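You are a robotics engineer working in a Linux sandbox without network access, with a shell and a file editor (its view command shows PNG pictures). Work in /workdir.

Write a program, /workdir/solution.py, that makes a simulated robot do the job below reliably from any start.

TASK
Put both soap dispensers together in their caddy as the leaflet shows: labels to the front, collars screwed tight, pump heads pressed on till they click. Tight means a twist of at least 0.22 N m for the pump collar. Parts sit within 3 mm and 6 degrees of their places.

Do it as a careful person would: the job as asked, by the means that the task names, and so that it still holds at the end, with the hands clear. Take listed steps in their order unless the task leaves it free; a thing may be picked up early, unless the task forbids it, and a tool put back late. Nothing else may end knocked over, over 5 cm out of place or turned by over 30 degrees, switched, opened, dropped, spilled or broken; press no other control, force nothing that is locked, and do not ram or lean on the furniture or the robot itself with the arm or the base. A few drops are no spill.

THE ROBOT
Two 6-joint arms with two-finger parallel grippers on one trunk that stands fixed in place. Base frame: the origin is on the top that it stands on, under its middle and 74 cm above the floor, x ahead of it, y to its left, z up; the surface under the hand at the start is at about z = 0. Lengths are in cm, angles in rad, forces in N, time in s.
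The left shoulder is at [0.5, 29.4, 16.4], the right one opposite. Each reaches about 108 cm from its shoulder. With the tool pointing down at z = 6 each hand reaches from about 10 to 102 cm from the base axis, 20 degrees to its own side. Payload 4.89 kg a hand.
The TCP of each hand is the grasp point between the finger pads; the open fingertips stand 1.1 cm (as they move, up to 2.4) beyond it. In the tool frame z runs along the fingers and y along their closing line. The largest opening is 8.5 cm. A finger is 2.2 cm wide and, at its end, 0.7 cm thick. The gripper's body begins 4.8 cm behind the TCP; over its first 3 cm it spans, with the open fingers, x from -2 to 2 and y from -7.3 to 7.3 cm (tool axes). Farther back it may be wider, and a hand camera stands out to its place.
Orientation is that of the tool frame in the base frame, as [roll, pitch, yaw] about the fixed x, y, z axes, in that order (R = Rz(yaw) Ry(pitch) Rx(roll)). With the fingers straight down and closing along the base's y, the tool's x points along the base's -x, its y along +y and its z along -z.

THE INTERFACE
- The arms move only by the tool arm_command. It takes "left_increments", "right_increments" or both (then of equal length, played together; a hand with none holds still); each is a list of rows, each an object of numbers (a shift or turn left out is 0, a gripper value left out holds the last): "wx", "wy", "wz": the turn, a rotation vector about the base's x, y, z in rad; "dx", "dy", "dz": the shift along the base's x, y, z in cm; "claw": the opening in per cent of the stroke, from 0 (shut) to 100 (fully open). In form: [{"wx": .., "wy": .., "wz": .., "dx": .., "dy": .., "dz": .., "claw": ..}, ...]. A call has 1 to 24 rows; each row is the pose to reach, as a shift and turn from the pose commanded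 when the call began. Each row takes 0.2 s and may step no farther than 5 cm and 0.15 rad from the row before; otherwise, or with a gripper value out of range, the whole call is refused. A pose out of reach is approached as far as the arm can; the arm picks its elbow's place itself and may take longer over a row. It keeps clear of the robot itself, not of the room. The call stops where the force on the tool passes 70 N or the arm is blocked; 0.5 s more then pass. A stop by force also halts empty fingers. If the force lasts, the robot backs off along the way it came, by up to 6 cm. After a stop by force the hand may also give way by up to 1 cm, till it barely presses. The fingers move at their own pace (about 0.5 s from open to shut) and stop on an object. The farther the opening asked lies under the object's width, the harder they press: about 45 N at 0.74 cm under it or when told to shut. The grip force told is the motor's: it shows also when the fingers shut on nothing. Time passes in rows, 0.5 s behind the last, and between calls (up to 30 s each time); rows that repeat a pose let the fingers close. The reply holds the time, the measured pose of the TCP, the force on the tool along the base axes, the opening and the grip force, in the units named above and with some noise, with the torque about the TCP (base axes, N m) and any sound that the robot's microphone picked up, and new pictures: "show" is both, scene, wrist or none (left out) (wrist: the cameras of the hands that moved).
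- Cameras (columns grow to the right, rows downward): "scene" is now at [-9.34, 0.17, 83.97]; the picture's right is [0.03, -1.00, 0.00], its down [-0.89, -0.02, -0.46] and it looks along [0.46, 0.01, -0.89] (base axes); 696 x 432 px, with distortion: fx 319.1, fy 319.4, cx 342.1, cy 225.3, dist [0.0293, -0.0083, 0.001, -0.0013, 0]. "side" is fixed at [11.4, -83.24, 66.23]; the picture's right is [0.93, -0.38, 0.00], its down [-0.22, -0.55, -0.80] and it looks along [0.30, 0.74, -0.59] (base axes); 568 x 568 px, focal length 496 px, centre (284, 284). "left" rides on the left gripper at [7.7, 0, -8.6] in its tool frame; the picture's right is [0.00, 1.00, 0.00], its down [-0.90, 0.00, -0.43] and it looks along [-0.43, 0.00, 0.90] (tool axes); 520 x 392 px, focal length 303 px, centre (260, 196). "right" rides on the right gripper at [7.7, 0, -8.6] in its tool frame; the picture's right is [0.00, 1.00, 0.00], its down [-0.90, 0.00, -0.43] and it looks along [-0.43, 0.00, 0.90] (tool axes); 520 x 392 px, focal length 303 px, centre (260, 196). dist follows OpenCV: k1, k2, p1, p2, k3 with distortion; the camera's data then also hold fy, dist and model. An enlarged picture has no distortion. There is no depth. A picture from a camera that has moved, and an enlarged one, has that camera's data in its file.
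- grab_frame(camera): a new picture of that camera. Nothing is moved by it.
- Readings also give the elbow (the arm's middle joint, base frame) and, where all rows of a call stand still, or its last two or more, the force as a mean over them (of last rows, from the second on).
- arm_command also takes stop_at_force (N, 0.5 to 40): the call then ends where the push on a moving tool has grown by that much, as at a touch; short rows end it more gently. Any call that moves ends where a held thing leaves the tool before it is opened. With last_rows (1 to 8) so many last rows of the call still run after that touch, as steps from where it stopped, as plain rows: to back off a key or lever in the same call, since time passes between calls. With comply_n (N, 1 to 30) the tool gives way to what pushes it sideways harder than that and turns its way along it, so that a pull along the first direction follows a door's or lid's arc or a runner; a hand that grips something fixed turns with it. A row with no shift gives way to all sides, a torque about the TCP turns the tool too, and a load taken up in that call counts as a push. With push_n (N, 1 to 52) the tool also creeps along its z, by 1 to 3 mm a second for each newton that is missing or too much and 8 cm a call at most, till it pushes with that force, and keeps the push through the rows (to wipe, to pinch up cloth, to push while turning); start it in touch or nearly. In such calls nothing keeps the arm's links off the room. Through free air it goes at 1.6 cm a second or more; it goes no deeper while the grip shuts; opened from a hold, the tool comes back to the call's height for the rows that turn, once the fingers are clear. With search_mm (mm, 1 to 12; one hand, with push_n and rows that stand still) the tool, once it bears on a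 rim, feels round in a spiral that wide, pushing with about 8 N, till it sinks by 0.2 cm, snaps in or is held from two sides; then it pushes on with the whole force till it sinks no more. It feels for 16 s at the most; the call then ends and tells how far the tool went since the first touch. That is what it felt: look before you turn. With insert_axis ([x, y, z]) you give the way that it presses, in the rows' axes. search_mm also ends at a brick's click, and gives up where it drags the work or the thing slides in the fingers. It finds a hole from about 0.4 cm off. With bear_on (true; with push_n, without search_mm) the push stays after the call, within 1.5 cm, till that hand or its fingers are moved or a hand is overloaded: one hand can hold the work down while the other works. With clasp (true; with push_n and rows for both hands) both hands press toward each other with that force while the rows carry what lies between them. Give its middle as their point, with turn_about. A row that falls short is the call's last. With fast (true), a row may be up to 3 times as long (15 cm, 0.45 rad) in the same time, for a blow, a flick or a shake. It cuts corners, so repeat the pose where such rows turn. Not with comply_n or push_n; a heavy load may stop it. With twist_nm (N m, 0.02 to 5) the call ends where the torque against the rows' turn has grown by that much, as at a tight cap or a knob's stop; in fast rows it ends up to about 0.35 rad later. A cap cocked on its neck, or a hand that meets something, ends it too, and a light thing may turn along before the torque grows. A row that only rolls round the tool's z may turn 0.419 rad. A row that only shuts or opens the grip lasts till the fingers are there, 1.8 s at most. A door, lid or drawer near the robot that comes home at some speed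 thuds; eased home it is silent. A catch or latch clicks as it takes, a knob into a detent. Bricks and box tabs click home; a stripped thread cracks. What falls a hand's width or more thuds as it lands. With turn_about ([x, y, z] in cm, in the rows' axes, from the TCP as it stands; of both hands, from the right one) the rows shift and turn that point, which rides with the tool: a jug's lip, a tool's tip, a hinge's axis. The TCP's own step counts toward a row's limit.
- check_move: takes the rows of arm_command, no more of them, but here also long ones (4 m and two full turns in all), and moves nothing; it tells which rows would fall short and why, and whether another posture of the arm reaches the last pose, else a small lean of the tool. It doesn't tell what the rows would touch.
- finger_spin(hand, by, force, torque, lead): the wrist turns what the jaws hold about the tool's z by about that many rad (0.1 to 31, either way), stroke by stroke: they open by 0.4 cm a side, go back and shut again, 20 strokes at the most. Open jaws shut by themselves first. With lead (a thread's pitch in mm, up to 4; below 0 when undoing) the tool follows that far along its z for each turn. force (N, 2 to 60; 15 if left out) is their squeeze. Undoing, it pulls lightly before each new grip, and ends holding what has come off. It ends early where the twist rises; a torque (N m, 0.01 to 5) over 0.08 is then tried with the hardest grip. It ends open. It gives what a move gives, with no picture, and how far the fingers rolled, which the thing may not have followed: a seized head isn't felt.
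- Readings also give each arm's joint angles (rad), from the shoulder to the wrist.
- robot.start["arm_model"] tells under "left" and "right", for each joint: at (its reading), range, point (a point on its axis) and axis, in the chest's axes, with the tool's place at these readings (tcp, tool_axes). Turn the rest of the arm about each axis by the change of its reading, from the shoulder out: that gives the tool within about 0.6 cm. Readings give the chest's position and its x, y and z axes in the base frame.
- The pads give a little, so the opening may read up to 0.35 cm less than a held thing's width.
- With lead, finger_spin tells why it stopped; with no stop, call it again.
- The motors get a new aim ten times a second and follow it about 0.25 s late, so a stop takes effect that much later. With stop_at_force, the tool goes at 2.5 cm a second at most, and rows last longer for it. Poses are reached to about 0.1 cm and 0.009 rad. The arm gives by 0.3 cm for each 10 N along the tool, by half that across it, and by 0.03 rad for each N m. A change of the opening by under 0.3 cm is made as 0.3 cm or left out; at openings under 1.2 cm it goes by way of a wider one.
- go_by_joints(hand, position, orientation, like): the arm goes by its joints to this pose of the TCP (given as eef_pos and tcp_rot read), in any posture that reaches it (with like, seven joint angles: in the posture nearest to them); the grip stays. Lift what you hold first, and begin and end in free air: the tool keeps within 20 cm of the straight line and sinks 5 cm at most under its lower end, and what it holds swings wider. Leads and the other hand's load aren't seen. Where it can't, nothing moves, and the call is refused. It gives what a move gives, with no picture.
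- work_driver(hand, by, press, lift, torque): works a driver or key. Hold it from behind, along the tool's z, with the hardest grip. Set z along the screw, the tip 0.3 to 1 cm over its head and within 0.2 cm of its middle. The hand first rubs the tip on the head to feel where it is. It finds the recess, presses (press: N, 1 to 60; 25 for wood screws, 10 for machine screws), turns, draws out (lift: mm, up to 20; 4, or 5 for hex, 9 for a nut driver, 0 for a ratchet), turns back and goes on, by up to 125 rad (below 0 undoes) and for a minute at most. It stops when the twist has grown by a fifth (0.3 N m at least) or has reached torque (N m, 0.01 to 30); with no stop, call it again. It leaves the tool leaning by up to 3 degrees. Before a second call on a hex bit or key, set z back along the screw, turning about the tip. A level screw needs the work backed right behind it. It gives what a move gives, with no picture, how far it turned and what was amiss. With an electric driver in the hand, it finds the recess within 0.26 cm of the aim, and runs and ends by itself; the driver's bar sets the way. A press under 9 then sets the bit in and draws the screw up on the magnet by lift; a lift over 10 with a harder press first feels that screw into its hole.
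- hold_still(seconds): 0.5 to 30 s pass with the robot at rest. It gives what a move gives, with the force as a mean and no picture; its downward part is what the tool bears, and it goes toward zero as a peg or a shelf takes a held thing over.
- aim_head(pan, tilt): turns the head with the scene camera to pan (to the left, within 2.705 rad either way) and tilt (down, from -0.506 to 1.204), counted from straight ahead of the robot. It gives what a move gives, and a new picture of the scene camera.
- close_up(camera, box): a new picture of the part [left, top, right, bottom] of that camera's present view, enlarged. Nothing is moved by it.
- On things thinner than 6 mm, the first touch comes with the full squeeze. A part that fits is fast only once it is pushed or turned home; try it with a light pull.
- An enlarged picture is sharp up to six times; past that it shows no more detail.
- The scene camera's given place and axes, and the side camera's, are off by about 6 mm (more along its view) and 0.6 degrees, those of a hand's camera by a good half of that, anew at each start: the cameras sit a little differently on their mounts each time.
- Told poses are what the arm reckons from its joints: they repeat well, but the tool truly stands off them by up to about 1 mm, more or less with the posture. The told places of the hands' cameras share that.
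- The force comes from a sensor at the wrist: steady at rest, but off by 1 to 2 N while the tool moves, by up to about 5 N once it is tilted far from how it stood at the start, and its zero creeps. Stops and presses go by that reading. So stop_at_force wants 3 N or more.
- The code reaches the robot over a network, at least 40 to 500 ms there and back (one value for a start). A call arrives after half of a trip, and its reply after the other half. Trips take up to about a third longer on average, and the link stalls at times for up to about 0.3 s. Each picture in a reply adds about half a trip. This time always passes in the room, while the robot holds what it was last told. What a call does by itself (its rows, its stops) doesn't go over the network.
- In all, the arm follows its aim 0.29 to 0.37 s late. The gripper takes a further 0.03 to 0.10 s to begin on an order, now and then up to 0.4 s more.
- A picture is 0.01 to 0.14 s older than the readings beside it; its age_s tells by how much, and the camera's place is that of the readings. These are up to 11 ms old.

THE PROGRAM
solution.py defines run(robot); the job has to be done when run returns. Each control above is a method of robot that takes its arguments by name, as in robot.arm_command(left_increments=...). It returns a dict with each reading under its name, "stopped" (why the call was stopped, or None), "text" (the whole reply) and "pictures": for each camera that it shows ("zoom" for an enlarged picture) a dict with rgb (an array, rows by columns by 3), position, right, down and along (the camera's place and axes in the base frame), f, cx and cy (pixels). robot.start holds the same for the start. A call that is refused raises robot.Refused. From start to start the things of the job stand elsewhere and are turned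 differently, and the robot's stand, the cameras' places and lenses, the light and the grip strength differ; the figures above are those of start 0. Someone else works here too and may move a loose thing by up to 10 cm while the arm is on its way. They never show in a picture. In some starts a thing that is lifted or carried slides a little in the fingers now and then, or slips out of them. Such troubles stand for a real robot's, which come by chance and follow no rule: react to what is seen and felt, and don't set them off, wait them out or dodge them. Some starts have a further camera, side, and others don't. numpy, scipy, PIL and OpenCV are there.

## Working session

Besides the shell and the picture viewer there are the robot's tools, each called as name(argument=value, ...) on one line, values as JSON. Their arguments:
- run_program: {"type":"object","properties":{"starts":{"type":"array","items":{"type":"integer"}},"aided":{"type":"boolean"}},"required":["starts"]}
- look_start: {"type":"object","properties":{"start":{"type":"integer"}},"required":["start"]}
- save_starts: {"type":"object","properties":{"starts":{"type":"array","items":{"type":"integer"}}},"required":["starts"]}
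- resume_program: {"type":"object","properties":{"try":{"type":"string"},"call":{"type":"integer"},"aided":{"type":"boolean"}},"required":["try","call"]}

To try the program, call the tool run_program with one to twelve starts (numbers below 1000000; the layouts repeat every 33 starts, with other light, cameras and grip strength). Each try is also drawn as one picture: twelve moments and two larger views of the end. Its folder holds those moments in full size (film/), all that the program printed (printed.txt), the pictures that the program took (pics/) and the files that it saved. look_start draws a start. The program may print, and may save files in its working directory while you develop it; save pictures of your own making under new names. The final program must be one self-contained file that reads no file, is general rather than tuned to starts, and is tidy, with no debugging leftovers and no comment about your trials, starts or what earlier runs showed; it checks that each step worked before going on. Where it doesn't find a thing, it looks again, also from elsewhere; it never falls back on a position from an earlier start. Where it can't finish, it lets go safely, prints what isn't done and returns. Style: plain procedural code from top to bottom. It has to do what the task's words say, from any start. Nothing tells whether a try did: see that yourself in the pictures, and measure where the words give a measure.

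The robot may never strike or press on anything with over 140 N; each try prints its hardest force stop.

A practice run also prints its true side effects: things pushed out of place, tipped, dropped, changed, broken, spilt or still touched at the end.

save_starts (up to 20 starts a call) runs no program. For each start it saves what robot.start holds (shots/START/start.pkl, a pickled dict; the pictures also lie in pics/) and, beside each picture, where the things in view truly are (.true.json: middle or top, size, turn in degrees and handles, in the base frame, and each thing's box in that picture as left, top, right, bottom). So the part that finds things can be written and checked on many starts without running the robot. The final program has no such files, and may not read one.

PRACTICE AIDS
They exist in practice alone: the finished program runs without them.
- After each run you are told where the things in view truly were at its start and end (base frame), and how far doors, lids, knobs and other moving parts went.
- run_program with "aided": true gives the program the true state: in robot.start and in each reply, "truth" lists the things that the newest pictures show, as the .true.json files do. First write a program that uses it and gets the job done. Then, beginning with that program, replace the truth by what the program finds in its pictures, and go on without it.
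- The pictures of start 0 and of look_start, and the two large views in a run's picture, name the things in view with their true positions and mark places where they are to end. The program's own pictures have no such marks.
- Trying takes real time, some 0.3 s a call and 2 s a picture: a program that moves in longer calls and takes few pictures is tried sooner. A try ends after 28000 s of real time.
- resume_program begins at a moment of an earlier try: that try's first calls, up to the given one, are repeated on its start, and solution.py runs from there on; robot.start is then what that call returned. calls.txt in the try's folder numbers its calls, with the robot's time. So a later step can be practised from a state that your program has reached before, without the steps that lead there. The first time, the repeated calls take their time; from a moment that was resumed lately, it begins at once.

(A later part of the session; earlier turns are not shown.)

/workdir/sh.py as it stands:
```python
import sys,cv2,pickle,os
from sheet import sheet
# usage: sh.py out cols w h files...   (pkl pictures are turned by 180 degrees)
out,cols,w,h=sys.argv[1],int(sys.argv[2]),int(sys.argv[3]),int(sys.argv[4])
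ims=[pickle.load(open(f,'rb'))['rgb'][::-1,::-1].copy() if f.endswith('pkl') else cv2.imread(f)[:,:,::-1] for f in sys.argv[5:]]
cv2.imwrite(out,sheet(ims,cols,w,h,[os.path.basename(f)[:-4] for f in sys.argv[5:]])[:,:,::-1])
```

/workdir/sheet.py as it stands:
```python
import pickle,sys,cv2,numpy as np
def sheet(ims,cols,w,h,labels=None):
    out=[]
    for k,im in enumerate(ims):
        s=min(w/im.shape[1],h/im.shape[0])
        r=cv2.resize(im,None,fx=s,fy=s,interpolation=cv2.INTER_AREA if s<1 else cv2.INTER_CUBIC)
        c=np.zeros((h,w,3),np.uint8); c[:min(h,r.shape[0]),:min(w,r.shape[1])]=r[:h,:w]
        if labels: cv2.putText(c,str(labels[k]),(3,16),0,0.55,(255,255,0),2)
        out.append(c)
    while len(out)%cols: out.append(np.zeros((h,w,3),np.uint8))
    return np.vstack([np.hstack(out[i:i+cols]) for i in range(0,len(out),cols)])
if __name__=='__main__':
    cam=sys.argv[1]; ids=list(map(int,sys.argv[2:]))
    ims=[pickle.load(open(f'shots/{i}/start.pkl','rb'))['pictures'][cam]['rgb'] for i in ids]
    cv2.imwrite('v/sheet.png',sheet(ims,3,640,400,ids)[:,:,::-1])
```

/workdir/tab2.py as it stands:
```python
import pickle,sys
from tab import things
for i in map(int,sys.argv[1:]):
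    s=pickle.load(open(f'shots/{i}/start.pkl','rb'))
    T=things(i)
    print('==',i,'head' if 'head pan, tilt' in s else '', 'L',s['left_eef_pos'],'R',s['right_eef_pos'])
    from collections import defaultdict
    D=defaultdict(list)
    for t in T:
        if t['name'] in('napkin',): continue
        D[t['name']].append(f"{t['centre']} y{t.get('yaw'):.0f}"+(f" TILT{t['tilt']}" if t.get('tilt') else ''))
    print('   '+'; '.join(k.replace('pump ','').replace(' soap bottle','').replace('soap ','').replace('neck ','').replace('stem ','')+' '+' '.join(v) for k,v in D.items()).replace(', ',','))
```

```bash
cd /workdir; ls -d runs/*; R=$(ls -d runs/* | tail -1); cat $R/printed.txt; ls -l --time-style=full-iso runs/*/calls.txt | awk '{print $7,$9}'
```

```text
runs/002_start1
runs/004_start1
runs/005_start1
runs/006_start1
runs/007_start1
runs/008_start1
runs/009_start1
runs/010_start1
runs/011_start100
runs/011_start101
runs/011_start102
runs/011_start103
runs/011_start104
runs/011_start105
runs/011_start106
runs/011_start107
runs/011_start108
runs/011_start109
runs/011_start110
runs/011_start111
[array([0.01, 0.01, 0.01]), array([ 0.07, -0.  ,  0.04])]
left t 4.6 [43.29, 40.01, 34.98] [3.14, -0.442, -3.14] F [0.6, -0.3, 0.3] T [0.06, 0.04, -0.04] gap 8.51 0.1 
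right t 7.0 [43.26, -40.0, 34.98] [-3.139, -0.445, -3.142] F [0.9, 0.0, 1.2] T [0.01, 0.07, 0.02] gap 8.51 0.1 
left t 8.3 [43.21, 44.06, 34.93] [-3.138, -0.445, -3.14] F [1.0, -0.2, 0.2] T [0.04, 0.12, -0.02] gap 8.51 0.0 
[0.05 0.   0.03]
left t 10.7 [43.27, 25.95, 34.93] [3.133, -0.438, 3.136] F [0.7, -0.2, 0.4] T [0.02, 0.06, -0.01] gap 8.51 0.1 
[-0.01 -0.03 -0.01]
left t 13.4 [43.2, 7.98, 34.93] [3.14, -0.447, -3.137] F [0.8, -0.6, -0.2] T [0.1, 0.1, -0.05] gap 8.51 0.1 
[ 0.02 -0.02  0.02]
right t 20.5 [43.23, -10.0, 34.94] [-3.136, -0.442, -3.14] F [0.6, -0.2, 0.5] T [0.04, 0.04, 0.01] gap 8.51 0.0 
[ 0.03 -0.03 -0.01]
right t 23.2 [43.24, -28.03, 34.9] [3.14, -0.452, 3.14] F [0.8, 0.5, 1.0] T [-0.05, 0.05, 0.04] gap 8.51 0.0 
[ 0.03 -0.03 -0.03]
00:00:00.000000000 runs/004_start1/calls.txt
00:00:00.000000000 runs/005_start1/calls.txt
00:00:00.000000000 runs/006_start1/calls.txt
00:00:00.000000000 runs/007_start1/calls.txt
00:00:00.000000000 runs/008_start1/calls.txt
00:00:00.000000000 runs/009_start1/calls.txt
00:00:00.000000000 runs/010_start1/calls.txt
00:00:00.000000000 runs/011_start100/calls.txt
00:00:00.000000000 runs/011_start101/calls.txt
00:00:00.000000000 runs/011_start102/calls.txt
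00:00:00.000000000 runs/011_start103/calls.txt
00:00:00.000000000 runs/011_start104/calls.txt
00:00:00.000000000 runs/011_start105/calls.txt
00:00:00.000000000 runs/011_start106/calls.txt
00:00:00.000000000 runs/011_start107/calls.txt
00:00:00.000000000 runs/011_start108/calls.txt
00:00:00.000000000 runs/011_start109/calls.txt
00:00:00.000000000 runs/011_start110/calls.txt
00:00:00.000000000 runs/011_start111/calls.txt
```

```bash
cd /workdir
F=""; for s in 100 101 103 104 107 111; do R=runs/011_start$s; F="$F $R/s_left_44.pkl $R/s_left_8.pkl $R/s_right_-10.pkl $R/s_right_-28.pkl"; done; python3 sh.py v/a.png 4 480 362 $F
```

```text
(no output)
```

View /workdir/v/a.png

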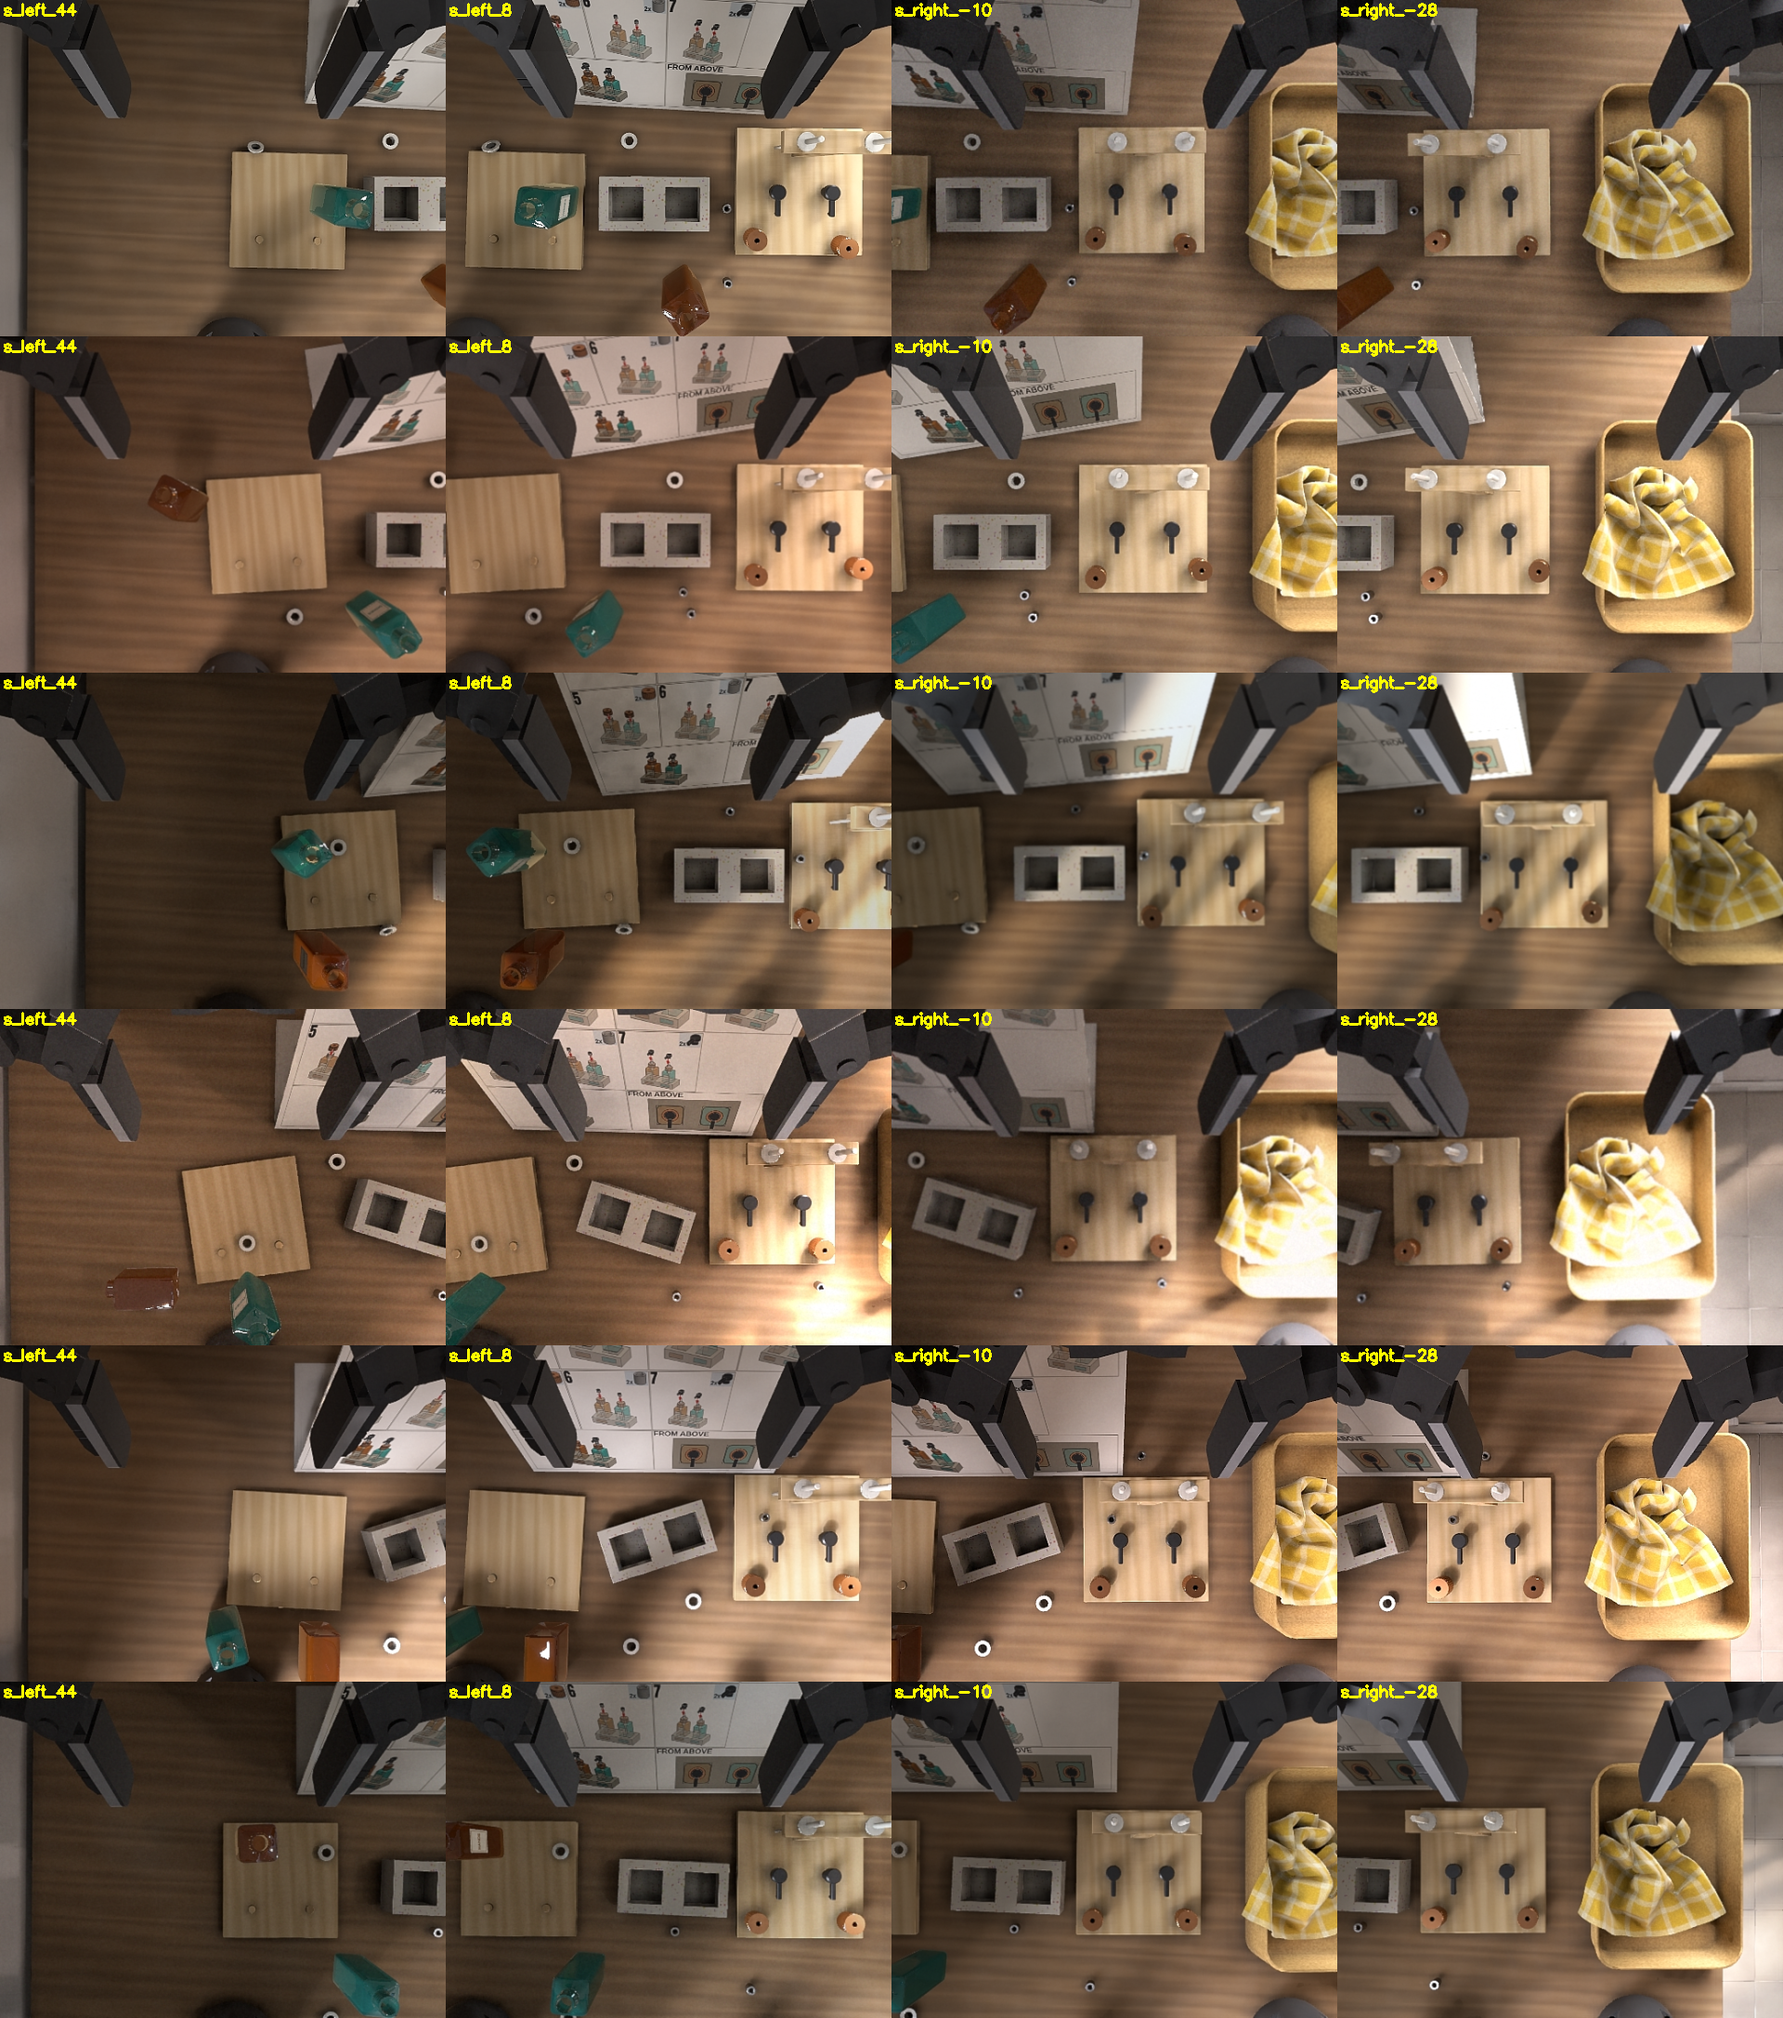

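```bash
cd /workdir && ls && cat kin.py
```

```text
base.py
e1.py
e2.py
e3.py
e4.py
e5.py
e6.py
e7.py
kin.py
pics
runs
sh.py
sheet.py
shots
solution.py
start0
tab.py
tab2.py
v
import numpy as np, cv2, pickle, os, sys, time
from types import SimpleNamespace as Bag
from scipy.spatial.transform import Rotation

S = Bag()
HANDS = ('left', 'right')
UP = np.array([0., 0, 1])
def unit(v):
    v = np.asarray(v, float); return v / np.linalg.norm(v)
def turn(w): return cv2.Rodrigues(np.asarray(w, float))[0]
def rotvec(R): return Rotation.from_matrix(R).as_rotvec()
def frame(p=(0, 0, 0), w=(0, 0, 0)):
    T = np.eye(4); T[:3, :3] = turn(w); T[:3, 3] = p; return T
def inverse(T):
    I = np.eye(4); I[:3, :3] = T[:3, :3].T; I[:3, 3] = -T[:3, :3].T @ T[:3, 3]; return I
def apply(T, P): return np.asarray(P, float) @ T[:3, :3].T + T[:3, 3]
def shifted(T, d):
    T = T.copy(); T[:3, 3] += d; return T
FLIP = frame(w=(0, np.pi, 0))
def downward(p, yaw): return frame(p, (0, 0, yaw)) @ FLIP
MOUNT = frame((7.7, 0, -8.6), (0, -0.445, 0)) @ frame(w=(0, 0, np.pi / 2))
TURNING = [0, 1, 3, 4, 5, 6]
def init(robot):
    S.robot = robot; S.now = robot.start; S.arm = {}; S.truth = {}
    for h in HANDS:
        m = robot.start['arm_model'][h]
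        tool = np.eye(4); tool[:3, :3] = np.array(m['tool_axes']).T; tool[:3, 3] = m['tcp']
        chest = np.eye(4); chest[:3, :3] = np.array(robot.start['chest axes']).T; chest[:3, 3] = robot.start['chest position']
        S.arm[h] = Bag(at=np.array(m['at'])[TURNING], range=np.array(m['range'])[TURNING], point=apply(chest, np.array(m['point'])[TURNING]),
                       axis=np.array(m['axis'])[TURNING] @ chest[:3, :3].T, tool=chest @ tool)
def joints(h): return np.array(S.now[h + '_joint angles'])[TURNING]
def tool(h): return frame(S.now[h + '_eef_pos'], Rotation.from_euler('xyz', S.now[h + '_tcp_rot']).as_rotvec())
def chain(h, q):
    a = S.arm[h]; T = np.eye(4); pts, axes = [], []
    for p, w, d in zip(a.point, a.axis, q - a.at):
        pts.append(apply(T, p)); axes.append(T[:3, :3] @ w)
        J = frame(w=w * d); J[:3, 3] = p - J[:3, :3] @ p
        T = T @ J
    return np.array(pts), np.array(axes), T @ a.tool
def solve(h, T, q):
    q = q.copy()
    for _ in range(40):
        pts, axes, N = chain(h, q)
        e = np.r_[T[:3, 3] - N[:3, 3], 20 * rotvec(T[:3, :3] @ N[:3, :3].T)]
        if np.linalg.norm(e) < 0.01: return q
        J = np.vstack([np.cross(axes, N[:3, 3] - pts).T, 20 * axes.T])
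        d = np.linalg.solve(J.T @ J + 0.5 * np.eye(6), J.T @ e)
        q += d * min(1, 0.5 / np.abs(d).max())
    return None
def posture(h, T):
    q = solve(h, T, S.arm[h].at)
    if q is None: return None
    q[5] = (q[5] + np.pi) % (2 * np.pi) - np.pi
    r = S.arm[h].range
    return q if np.all((q > r[:, 0]) & (q < r[:, 1])) else None
def rows_to(h, poses, claw=None):
    T0 = tool(h); rows = []
    for T in poses:
        v = np.r_[T[:3, 3] - T0[:3, 3], rotvec(T[:3, :3] @ T0[:3, :3].T)]
        rows.append(dict(zip(('dx', 'dy', 'dz', 'wx', 'wy', 'wz'), map(float, v))))
        if claw is not None: rows[-1]['claw'] = float(claw / 8.5 * 100)
    return rows
def send(h, rows, **k):
    S.now = S.robot.arm_command(**{h + '_increments': rows}, **k); return S.now
def between(A, B, step=4.5, angle=0.135):
    w = rotvec(B[:3, :3] @ A[:3, :3].T); d = B[:3, 3] - A[:3, 3]
    n = max(1, int(np.ceil(max(np.linalg.norm(d) / step, np.linalg.norm(w) / angle))))
    out = []
    for s in np.arange(1, n + 1) / n:
        T = frame(A[:3, 3] + s * d); T[:3, :3] = turn(s * w) @ A[:3, :3]; out.append(T)
    return out
def play(h, poses, claw=None, **k):
    for i in range(0, len(poses), 24):
        send(h, rows_to(h, poses[i:i + 24], claw), **k)
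        if S.now['stopped']: return False
    ok = np.linalg.norm(tool(h)[:3, 3] - poses[-1][:3, 3]) < 0.5
    if not ok: print('SHORT', tool(h)[:3, 3], poses[-1][:3, 3]); extra()
    return ok
def line(h, T, claw=None, step=4.5, **k): return play(h, between(tool(h), T, step), claw, **k)
def swing(h, T, claw=None):
    q0, q1 = joints(h), posture(h, T)
    if q1 is None: print('no posture', T[:3, 3]); return False
    for n in range(2, 200):
        P = [tool(h)] + [chain(h, q0 + (q1 - q0) * s)[2] for s in np.arange(1, n) / n] + [T]
        if all(len(between(a, b, 4.7, 0.143)) == 1 for a, b in zip(P, P[1:])): break
    return play(h, P[1:], claw)
def eye_at(eye, at, down):
    a = unit(np.subtract(at, eye)); r = unit(np.cross(down, a))
    C = frame(eye); C[:3, :3] = np.array([r, np.cross(a, r), a]).T
    return C @ inverse(MOUNT)
def snap(h, name, box=None):
    r = S.robot.grab_frame(camera=h) if box is None else S.robot.close_up(camera=h, box=[int(b) for b in box])
    p = dict(r['pictures'][h if box is None else 'zoom'])
    p.update(hand=h, tool=tool(h), gap=S.now[h + '_finger_gap'], q=joints(h), truth=r.get('truth', []))
    for t in p['truth']: S.truth[(t['name'],) + tuple(np.round(t['centre']))] = t
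    S.last = p['truth']
    if name: pickle.dump(p, open(name + '.pkl', 'wb'))
    return p
def zm(h, X, size, name):
    x, y, z = apply(inverse(tool(h) @ MOUNT), X); u, v = 260 + 302.6 * x / z, 196 + 302.6 * y / z
    hh = min(196, max(size * 302.6 / z / 2, 33)); ww = hh * 520 / 392
    u = np.clip(u, ww, 520 - ww); v = np.clip(v, hh, 392 - hh)
    return snap(h, name, [u - ww, v - hh, u + ww, v + hh])
def brief(h):
    r = S.now; print(h, 't', r['clock'], r[h + '_eef_pos'], r[h + '_tcp_rot'], 'F', r[h + '_contact_force'], 'T', r[h + '_torque'], 'gap', r[h + '_finger_gap'], r[h + '_grip_force'], (r['stopped'] or '')[:70]); extra()
def extra():
    L = [l for l in S.now['text'].split('\n') if not l.startswith(('left_', 'right_', 'chest', 'clock', 'head pan', 'stops so far')) and 'joints allow' not in l and 'force on the tool changed by as much' not in l]
    if L: print('   |', L)
def tr(name=None):
    for t in S.last:
        if name is None or name in t['name']: print('   ', t['name'], t['centre'], t.get('yaw'), t.get('tilt'), t.get('foot_top_z'))
def grip(h, gap): send(h, rows_to(h, [tool(h)], gap)); brief(h)
def up(h, dz): line(h, shifted(tool(h), (0, 0, dz)))
def D(x, y, z, a=0): return downward((x, y, z), np.radians(a))
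```

```bash
cd /workdir && cat e7.py tab.py sh.py sheet.py && ls runs && ls runs/011_start100 && python tab2.py 1
```

```text
def run(robot):
    init(robot)
    print([np.round(chain(h,joints(h))[2][:3,3]-tool(h)[:3,3],2) for h in HANDS])
    for h in HANDS: up(h,8)
    for h,sg in (('left',1),('right',-1)):
        swing(h,eye_at((40,sg*40,46),(40,sg*40,0),(1,0,0))); brief(h)
    for h,ys in (('left',(44,26,8)),('right',(-10,-28))):
        for y in ys:
            swing(h,eye_at((40,y,46),(40,y,0),(1,0,0))); brief(h)
            print(np.round(chain(h,joints(h))[2][:3,3]-tool(h)[:3,3],2))
            snap(h,f's_{h}_{y}')
        snap(h,f'f_{h}_a',(40,232,200,352)); snap(h,f'f_{h}_b',(320,232,480,352))
        swing(h,eye_at((40,ys[0]+(0 if h=='left' else -30),46),(40,ys[0]+(0 if h=='left' else -30),0),(1,0,0)))
    pickle.dump(S.truth,open('truth.p','wb'))
import pickle,json,glob,sys
import numpy as np
def things(i):
    T={}
    for f in sorted(glob.glob(f'shots/{i}/pics/*.true.json')):
        for t in json.load(open(f))['things']:
            T[(t['name'],tuple(t['centre']))]=t
    return [T[k] for k in sorted(T)]
if __name__=='__main__':
  for i in map(int,sys.argv[1:]):
    s=pickle.load(open(f'shots/{i}/start.pkl','rb'))
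    print('==',i,s['left_eef_pos'],s['right_eef_pos'],s.get('head pan, tilt'),s['chest position'])
    for c,p in s['pictures'].items():
        if c in('scene','side'): print('  ',c,p['position'],p['along'],p['f'],p['rgb'].shape,p.get('model'))
    for t in things(i):
        print('     ',t['name'],t['centre'],t.get('size'),t.get('yaw'),t.get('tilt'),t.get('foot_top_z'))
import sys,cv2,pickle,os
from sheet import sheet
# usage: sh.py out cols w h files...   (pkl pictures are turned by 180 degrees)
out,cols,w,h=sys.argv[1],int(sys.argv[2]),int(sys.argv[3]),int(sys.argv[4])
ims=[pickle.load(open(f,'rb'))['rgb'][::-1,::-1].copy() if f.endswith('pkl') else cv2.imread(f)[:,:,::-1] for f in sys.argv[5:]]
cv2.imwrite(out,sheet(ims,cols,w,h,[os.path.basename(f)[:-4] for f in sys.argv[5:]])[:,:,::-1])
import pickle,sys,cv2,numpy as np
def sheet(ims,cols,w,h,labels=None):
    out=[]
    for k,im in enumerate(ims):
        s=min(w/im.shape[1],h/im.shape[0])
        r=cv2.resize(im,None,fx=s,fy=s,interpolation=cv2.INTER_AREA if s<1 else cv2.INTER_CUBIC)
        c=np.zeros((h,w,3),np.uint8); c[:min(h,r.shape[0]),:min(w,r.shape[1])]=r[:h,:w]
        if labels: cv2.putText(c,str(labels[k]),(3,16),0,0.55,(255,255,0),2)
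        out.append(c)
    while len(out)%cols: out.append(np.zeros((h,w,3),np.uint8))
    return np.vstack([np.hstack(out[i:i+cols]) for i in range(0,len(out),cols)])
if __name__=='__main__':
    cam=sys.argv[1]; ids=list(map(int,sys.argv[2:]))
    ims=[pickle.load(open(f'shots/{i}/start.pkl','rb'))['pictures'][cam]['rgb'] for i in ids]
    cv2.imwrite('v/sheet.png',sheet(ims,3,640,400,ids)[:,:,::-1])
002_start1
004_start1
005_start1
006_start1
007_start1
008_start1
009_start1
010_start1
011_start100
011_start101
011_start102
011_start103
011_start104
011_start105
011_start106
011_start107
011_start108
011_start109
011_start110
011_start111
calls.txt
f_left_a.pkl
f_left_b.pkl
f_right_a.pkl
f_right_b.pkl
film
film.png
pics
printed.txt
s_left_26.pkl
s_left_44.pkl
s_left_8.pkl
s_right_-10.pkl
s_right_-28.pkl
solution.py
truth.p
== 1  L [56.47, 19.92, 28.53] R [62.07, -24.96, 31.64]
   bottle board [32.4,32.3,0.7] y-91; dish [34.3,25.9,6.7] y-7; hand [19.6,5.2,5.7] y-55; leaflet [59.8,8.0,13.3] y-93; seal [43.2,38.1,0.9] y110 TILT44 [44.6,14.6,0.4] y87; board [36.0,-15.0,5.7] y-90; collar [26.8,-22.2,2.0] y-109 [28.0,-7.0,2.0] y-90; head [34.6,-19.5,2.1] y-90 [34.6,-10.5,2.1] y-90; insert [43.5,-19.5,8.1] y-90 [43.5,-10.5,8.1] y-90; caddy [34.0,10.0,1.8] y-90; sleeve [20.1,-2.7,0.6] y57 [33.0,-2.4,0.6] y-60
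```

View /workdir/start0/pics/000_scene.png

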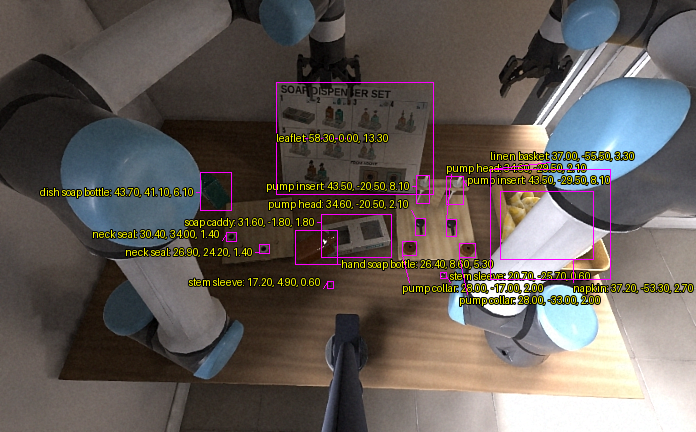

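```bash
cd /workdir && ls runs/004_start1 runs/005_start1 runs/010_start1 && cat e6.py && tail -30 runs/010_start1/calls.txt && python -c "
import json;d=json.load(open('shots/1/pics/000_scene.true.json'));print(json.dumps(d)[:3000])"
```

```text
runs/004_start1:
calls.txt
film
film.png
leaf.pkl
leaf00.pkl
leaf01.pkl
leaf10.pkl
leaf11.pkl
leaf20.pkl
leaf21.pkl
pics
printed.txt
solution.py
top.pkl

runs/005_start1:
c1.pkl
c1_caddy.pkl
c1_dish.pkl
c1_neck.pkl
c1_seal.pkl
c1_sleeve.pkl
c2.pkl
c2_caddy.pkl
c2_pocket.pkl
c3.pkl
c3_neck.pkl
c3_seal.pkl
c4.pkl
c4_collar.pkl
c4_collar2.pkl
c4_head.pkl
c4_head2.pkl
c4_insert.pkl
c4_inserttop.pkl
c5.pkl
c5_collar2.pkl
c5_head.pkl
c5_insert.pkl
c5_inserttop.pkl
c6.pkl
c6_collar.pkl
c6_head.pkl
c6_sleeve.pkl
calls.txt
film
film.png
pics
printed.txt
solution.py

runs/010_start1:
calls.txt
d_done.pkl
d_spun.pkl
d_tight.pkl
e_done.pkl
e_grip.pkl
e_over.pkl
e_touch.pkl
f_done.pkl
f_grip.pkl
f_over.pkl
f_push.pkl
f_touch.pkl
film
film.png
pics
printed.txt
solution.py
def run(robot):
    init(robot); h='left'
    S.r=robot.hold_still(seconds=0.5)
    T=np.array([34.05,5.38,0])
    grip(h,4.5)
    p,R=pose('right'); move('right',p+[15,-20,5],R)
    fine(h,T+[0,0,14.3],D(0)); 
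    S.r=robot.finger_spin(hand=h,by=25,force=20,torque=0.3,lead=3); brief(h); extra()
    zm(h,T+[0,0,12],6,'d_spun');tr('collar');tr('caddy');tr('bottle')
    p,R=pose(h); grip(h,4.5); fine(h,T+[0,0,13.6],D(0)); grip(h,0)
    cmd(h,[row((0,0,0),(0,0,-0.03*(i+1))) for i in range(12)],twist_nm=0.25); brief(h); extra()
    zm(h,T+[0,0,12],6,'d_tight');tr('collar');tr('caddy');tr('bottle')
    grip(h,4.5); up(h,6)
    zm(h,T+[0,0,13],6,'d_done')
    x,y=20.1,-2.7
    move(h,[x,y,22],D(0),30)
    fine(h,[x,y,2.7],D(0)); grip(h,0.9); zm(h,[x,y,0.8],4,'e_grip'); tr('sleeve')
    move(h,[x,y,22],D(0)); move(h,T+[0,0,22],D(0)); fine(h,T+[0,0,19],D(0)); zm(h,T+[0,0,16],6,'e_over');tr('sleeve')
    down(h,4,f=4); zm(h,T+[0,0,14],5,'e_touch');tr('sleeve')
    grip(h,2.6); up(h,6); zm(h,T+[0,0,14],5,'e_done');tr('sleeve')
    x,y=36.0,-10.5
    move(h,[x,y,24],D(0),45)
    fine(h,[x,y,4.25],D(0)); grip(h,0); zm(h,[x-1,y,3],7,'f_grip'); tr('head')
    move(h,[x,y,24],D(0)); move(h,T+[0,0,24],D(0)); fine(h,T+[0,0,19.6],D(0)); zm(h,T+[0,0,17],7,'f_over');tr('head')
    down(h,3,f=4,step=0.25); zm(h,T+[0,0,16],5,'f_touch');tr('head')
    for i in range(7):
        cmd(h,[row((0,0,-0.15))]); brief(h); extra()
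        if S.r[h+'_contact_force'][2]>35: break
    zm(h,T+[0,0,16],5,'f_push');tr('head')
    grip(h,4); up(h,6); zm(h,T+[0,0,15],7,'f_done');tr()
142 271.9 s arm_command
143 272.1 s close_up
144 273.5 s arm_command
145 274.7 s arm_command
146 274.9 s close_up
147 276.7 s arm_command
148 277.7 s arm_command
149 278.8 s arm_command
150 279.8 s arm_command
151 281.0 s arm_command
152 281.2 s close_up
153 282.4 s arm_command
154 283.4 s arm_command
155 284.5 s arm_command
156 285.5 s arm_command
157 286.5 s arm_command
158 286.7 s close_up
159 290.1 s arm_command
160 290.2 s close_up
161 291.3 s arm_command
162 292.4 s arm_command
163 293.4 s arm_command
164 294.4 s arm_command
165 295.5 s arm_command
166 296.5 s arm_command
167 297.6 s arm_command
168 297.7 s close_up
169 299.1 s arm_command
170 300.3 s arm_command
171 300.4 s close_up
{"time_s": 0.0, "things": [{"name": "soap caddy", "centre": [34.0, 10.0, 1.8], "size": [18.0, 8.8, 3.6], "yaw": -90.0, "tilt": 0, "foot_top_z": [0.0, 3.6], "box": [241, 177, 331, 264]}, {"name": "hand soap bottle", "centre": [19.6, 5.2, 5.7], "size": [5.4, 5.4, 11.3], "yaw": -55.0, "tilt": 0, "foot_top_z": [0.0, 11.3], "box": [211, 215, 236, 284]}, {"name": "neck seal", "centre": [43.2, 38.1, 0.9], "size": [2.7, 2.7, 0.8], "yaw": 110.0, "tilt": 44, "foot_top_z": [-0.6, 2.5], "box": [266, 130, 277, 140]}, {"name": "pump insert", "centre": [43.5, -10.5, 8.1], "size": [2.6, 2.6, 13.4], "yaw": -90.0, "tilt": 0, "foot_top_z": [1.4, 14.8], "box": [389, 206, 407, 276]}, {"name": "stem sleeve", "centre": [20.1, -2.7, 0.6], "size": [1.4, 1.4, 1.2], "yaw": 57.0, "tilt": 0, "foot_top_z": [0.0, 1.2], "box": [228, 292, 239, 305]}, {"name": "dish soap bottle", "centre": [34.3, 25.9, 6.7], "size": [5.4, 5.4, 11.3], "yaw": -7.0, "tilt": 0, "foot_top_z": [1.0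, 12.3], "box": [231, 120, 269, 185]}, {"name": "neck seal", "centre": [44.6, 14.6, 0.4], "size": [2.7, 2.7, 0.8], "yaw": 87.0, "tilt": 0, "foot_top_z": [0.0, 0.8], "box": [320, 188, 335, 199]}, {"name": "pump insert", "centre": [43.5, -19.5, 8.1], "size": [2.6, 2.6, 13.4], "yaw": -90.0, "tilt": 0, "foot_top_z": [1.4, 14.8], "box": [424, 243, 443, 314]}, {"name": "stem sleeve", "centre": [33.0, -2.4, 0.6], "size": [1.4, 1.4, 1.2], "yaw": -60.0, "tilt": 0, "foot_top_z": [0.0, 1.2], "box": [305, 263, 315, 275]}, {"name": "pump collar", "centre": [28.0, -7.0, 2.0], "size": [3.5, 3.5, 2.0], "yaw": -90.0, "tilt": 0, "foot_top_z": [1.0, 3.0], "box": [281, 279, 306, 305]}, {"name": "pump head", "centre": [34.6, -10.5, 2.1], "size": [2.6, 5.3, 2.2], "yaw": -90.0, "tilt": 0, "foot_top_z": [1.0, 3.2], "box": [327, 278, 360, 298]}, {"name": "pump collar", "centre": [26.8, -22.2, 2.0], "size": [3.5, 3.5, 2.0], "yaw": -109.0, "tilt": 0, "foot_top_z": [1.0, 3.0], "box": [319, 353, 347, 385]}, {"name": "pump head", "centre": [34.6, -19.5, 2.1], "size": [2.6, 5.3, 2.2], "yaw": -90.0, "tilt": 0, "foot_top_z": [1.0, 3.2], "box": [357, 318, 392, 341]}, {"name": "leaflet", "centre": [59.8, 8.0, 13.3], "size": [42.0, 19.3, 26.5], "yaw": -93.0, "tilt": 0, "foot_top_z": [0.0, 26.5], "box": [323, 43, 544, 270]}, {"name": "bottle board", "centre": [32.4, 32.3, 0.7], "size": [20.0, 20.0, 1.4], "yaw": -91.0, "tilt": 0, "foot_top_z": [0.0, 1.4], "box": [216, 128, 298, 201]}, {"name": "pump board", "centre": [36.0, -15.0, 5.7], "size": [22.0, 22.0, 11.4], "yaw": -90.0, "tilt": 0, "foot_top_z": [0.0, 11.4], "box": [268, 211, 473, 405]}]}
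```

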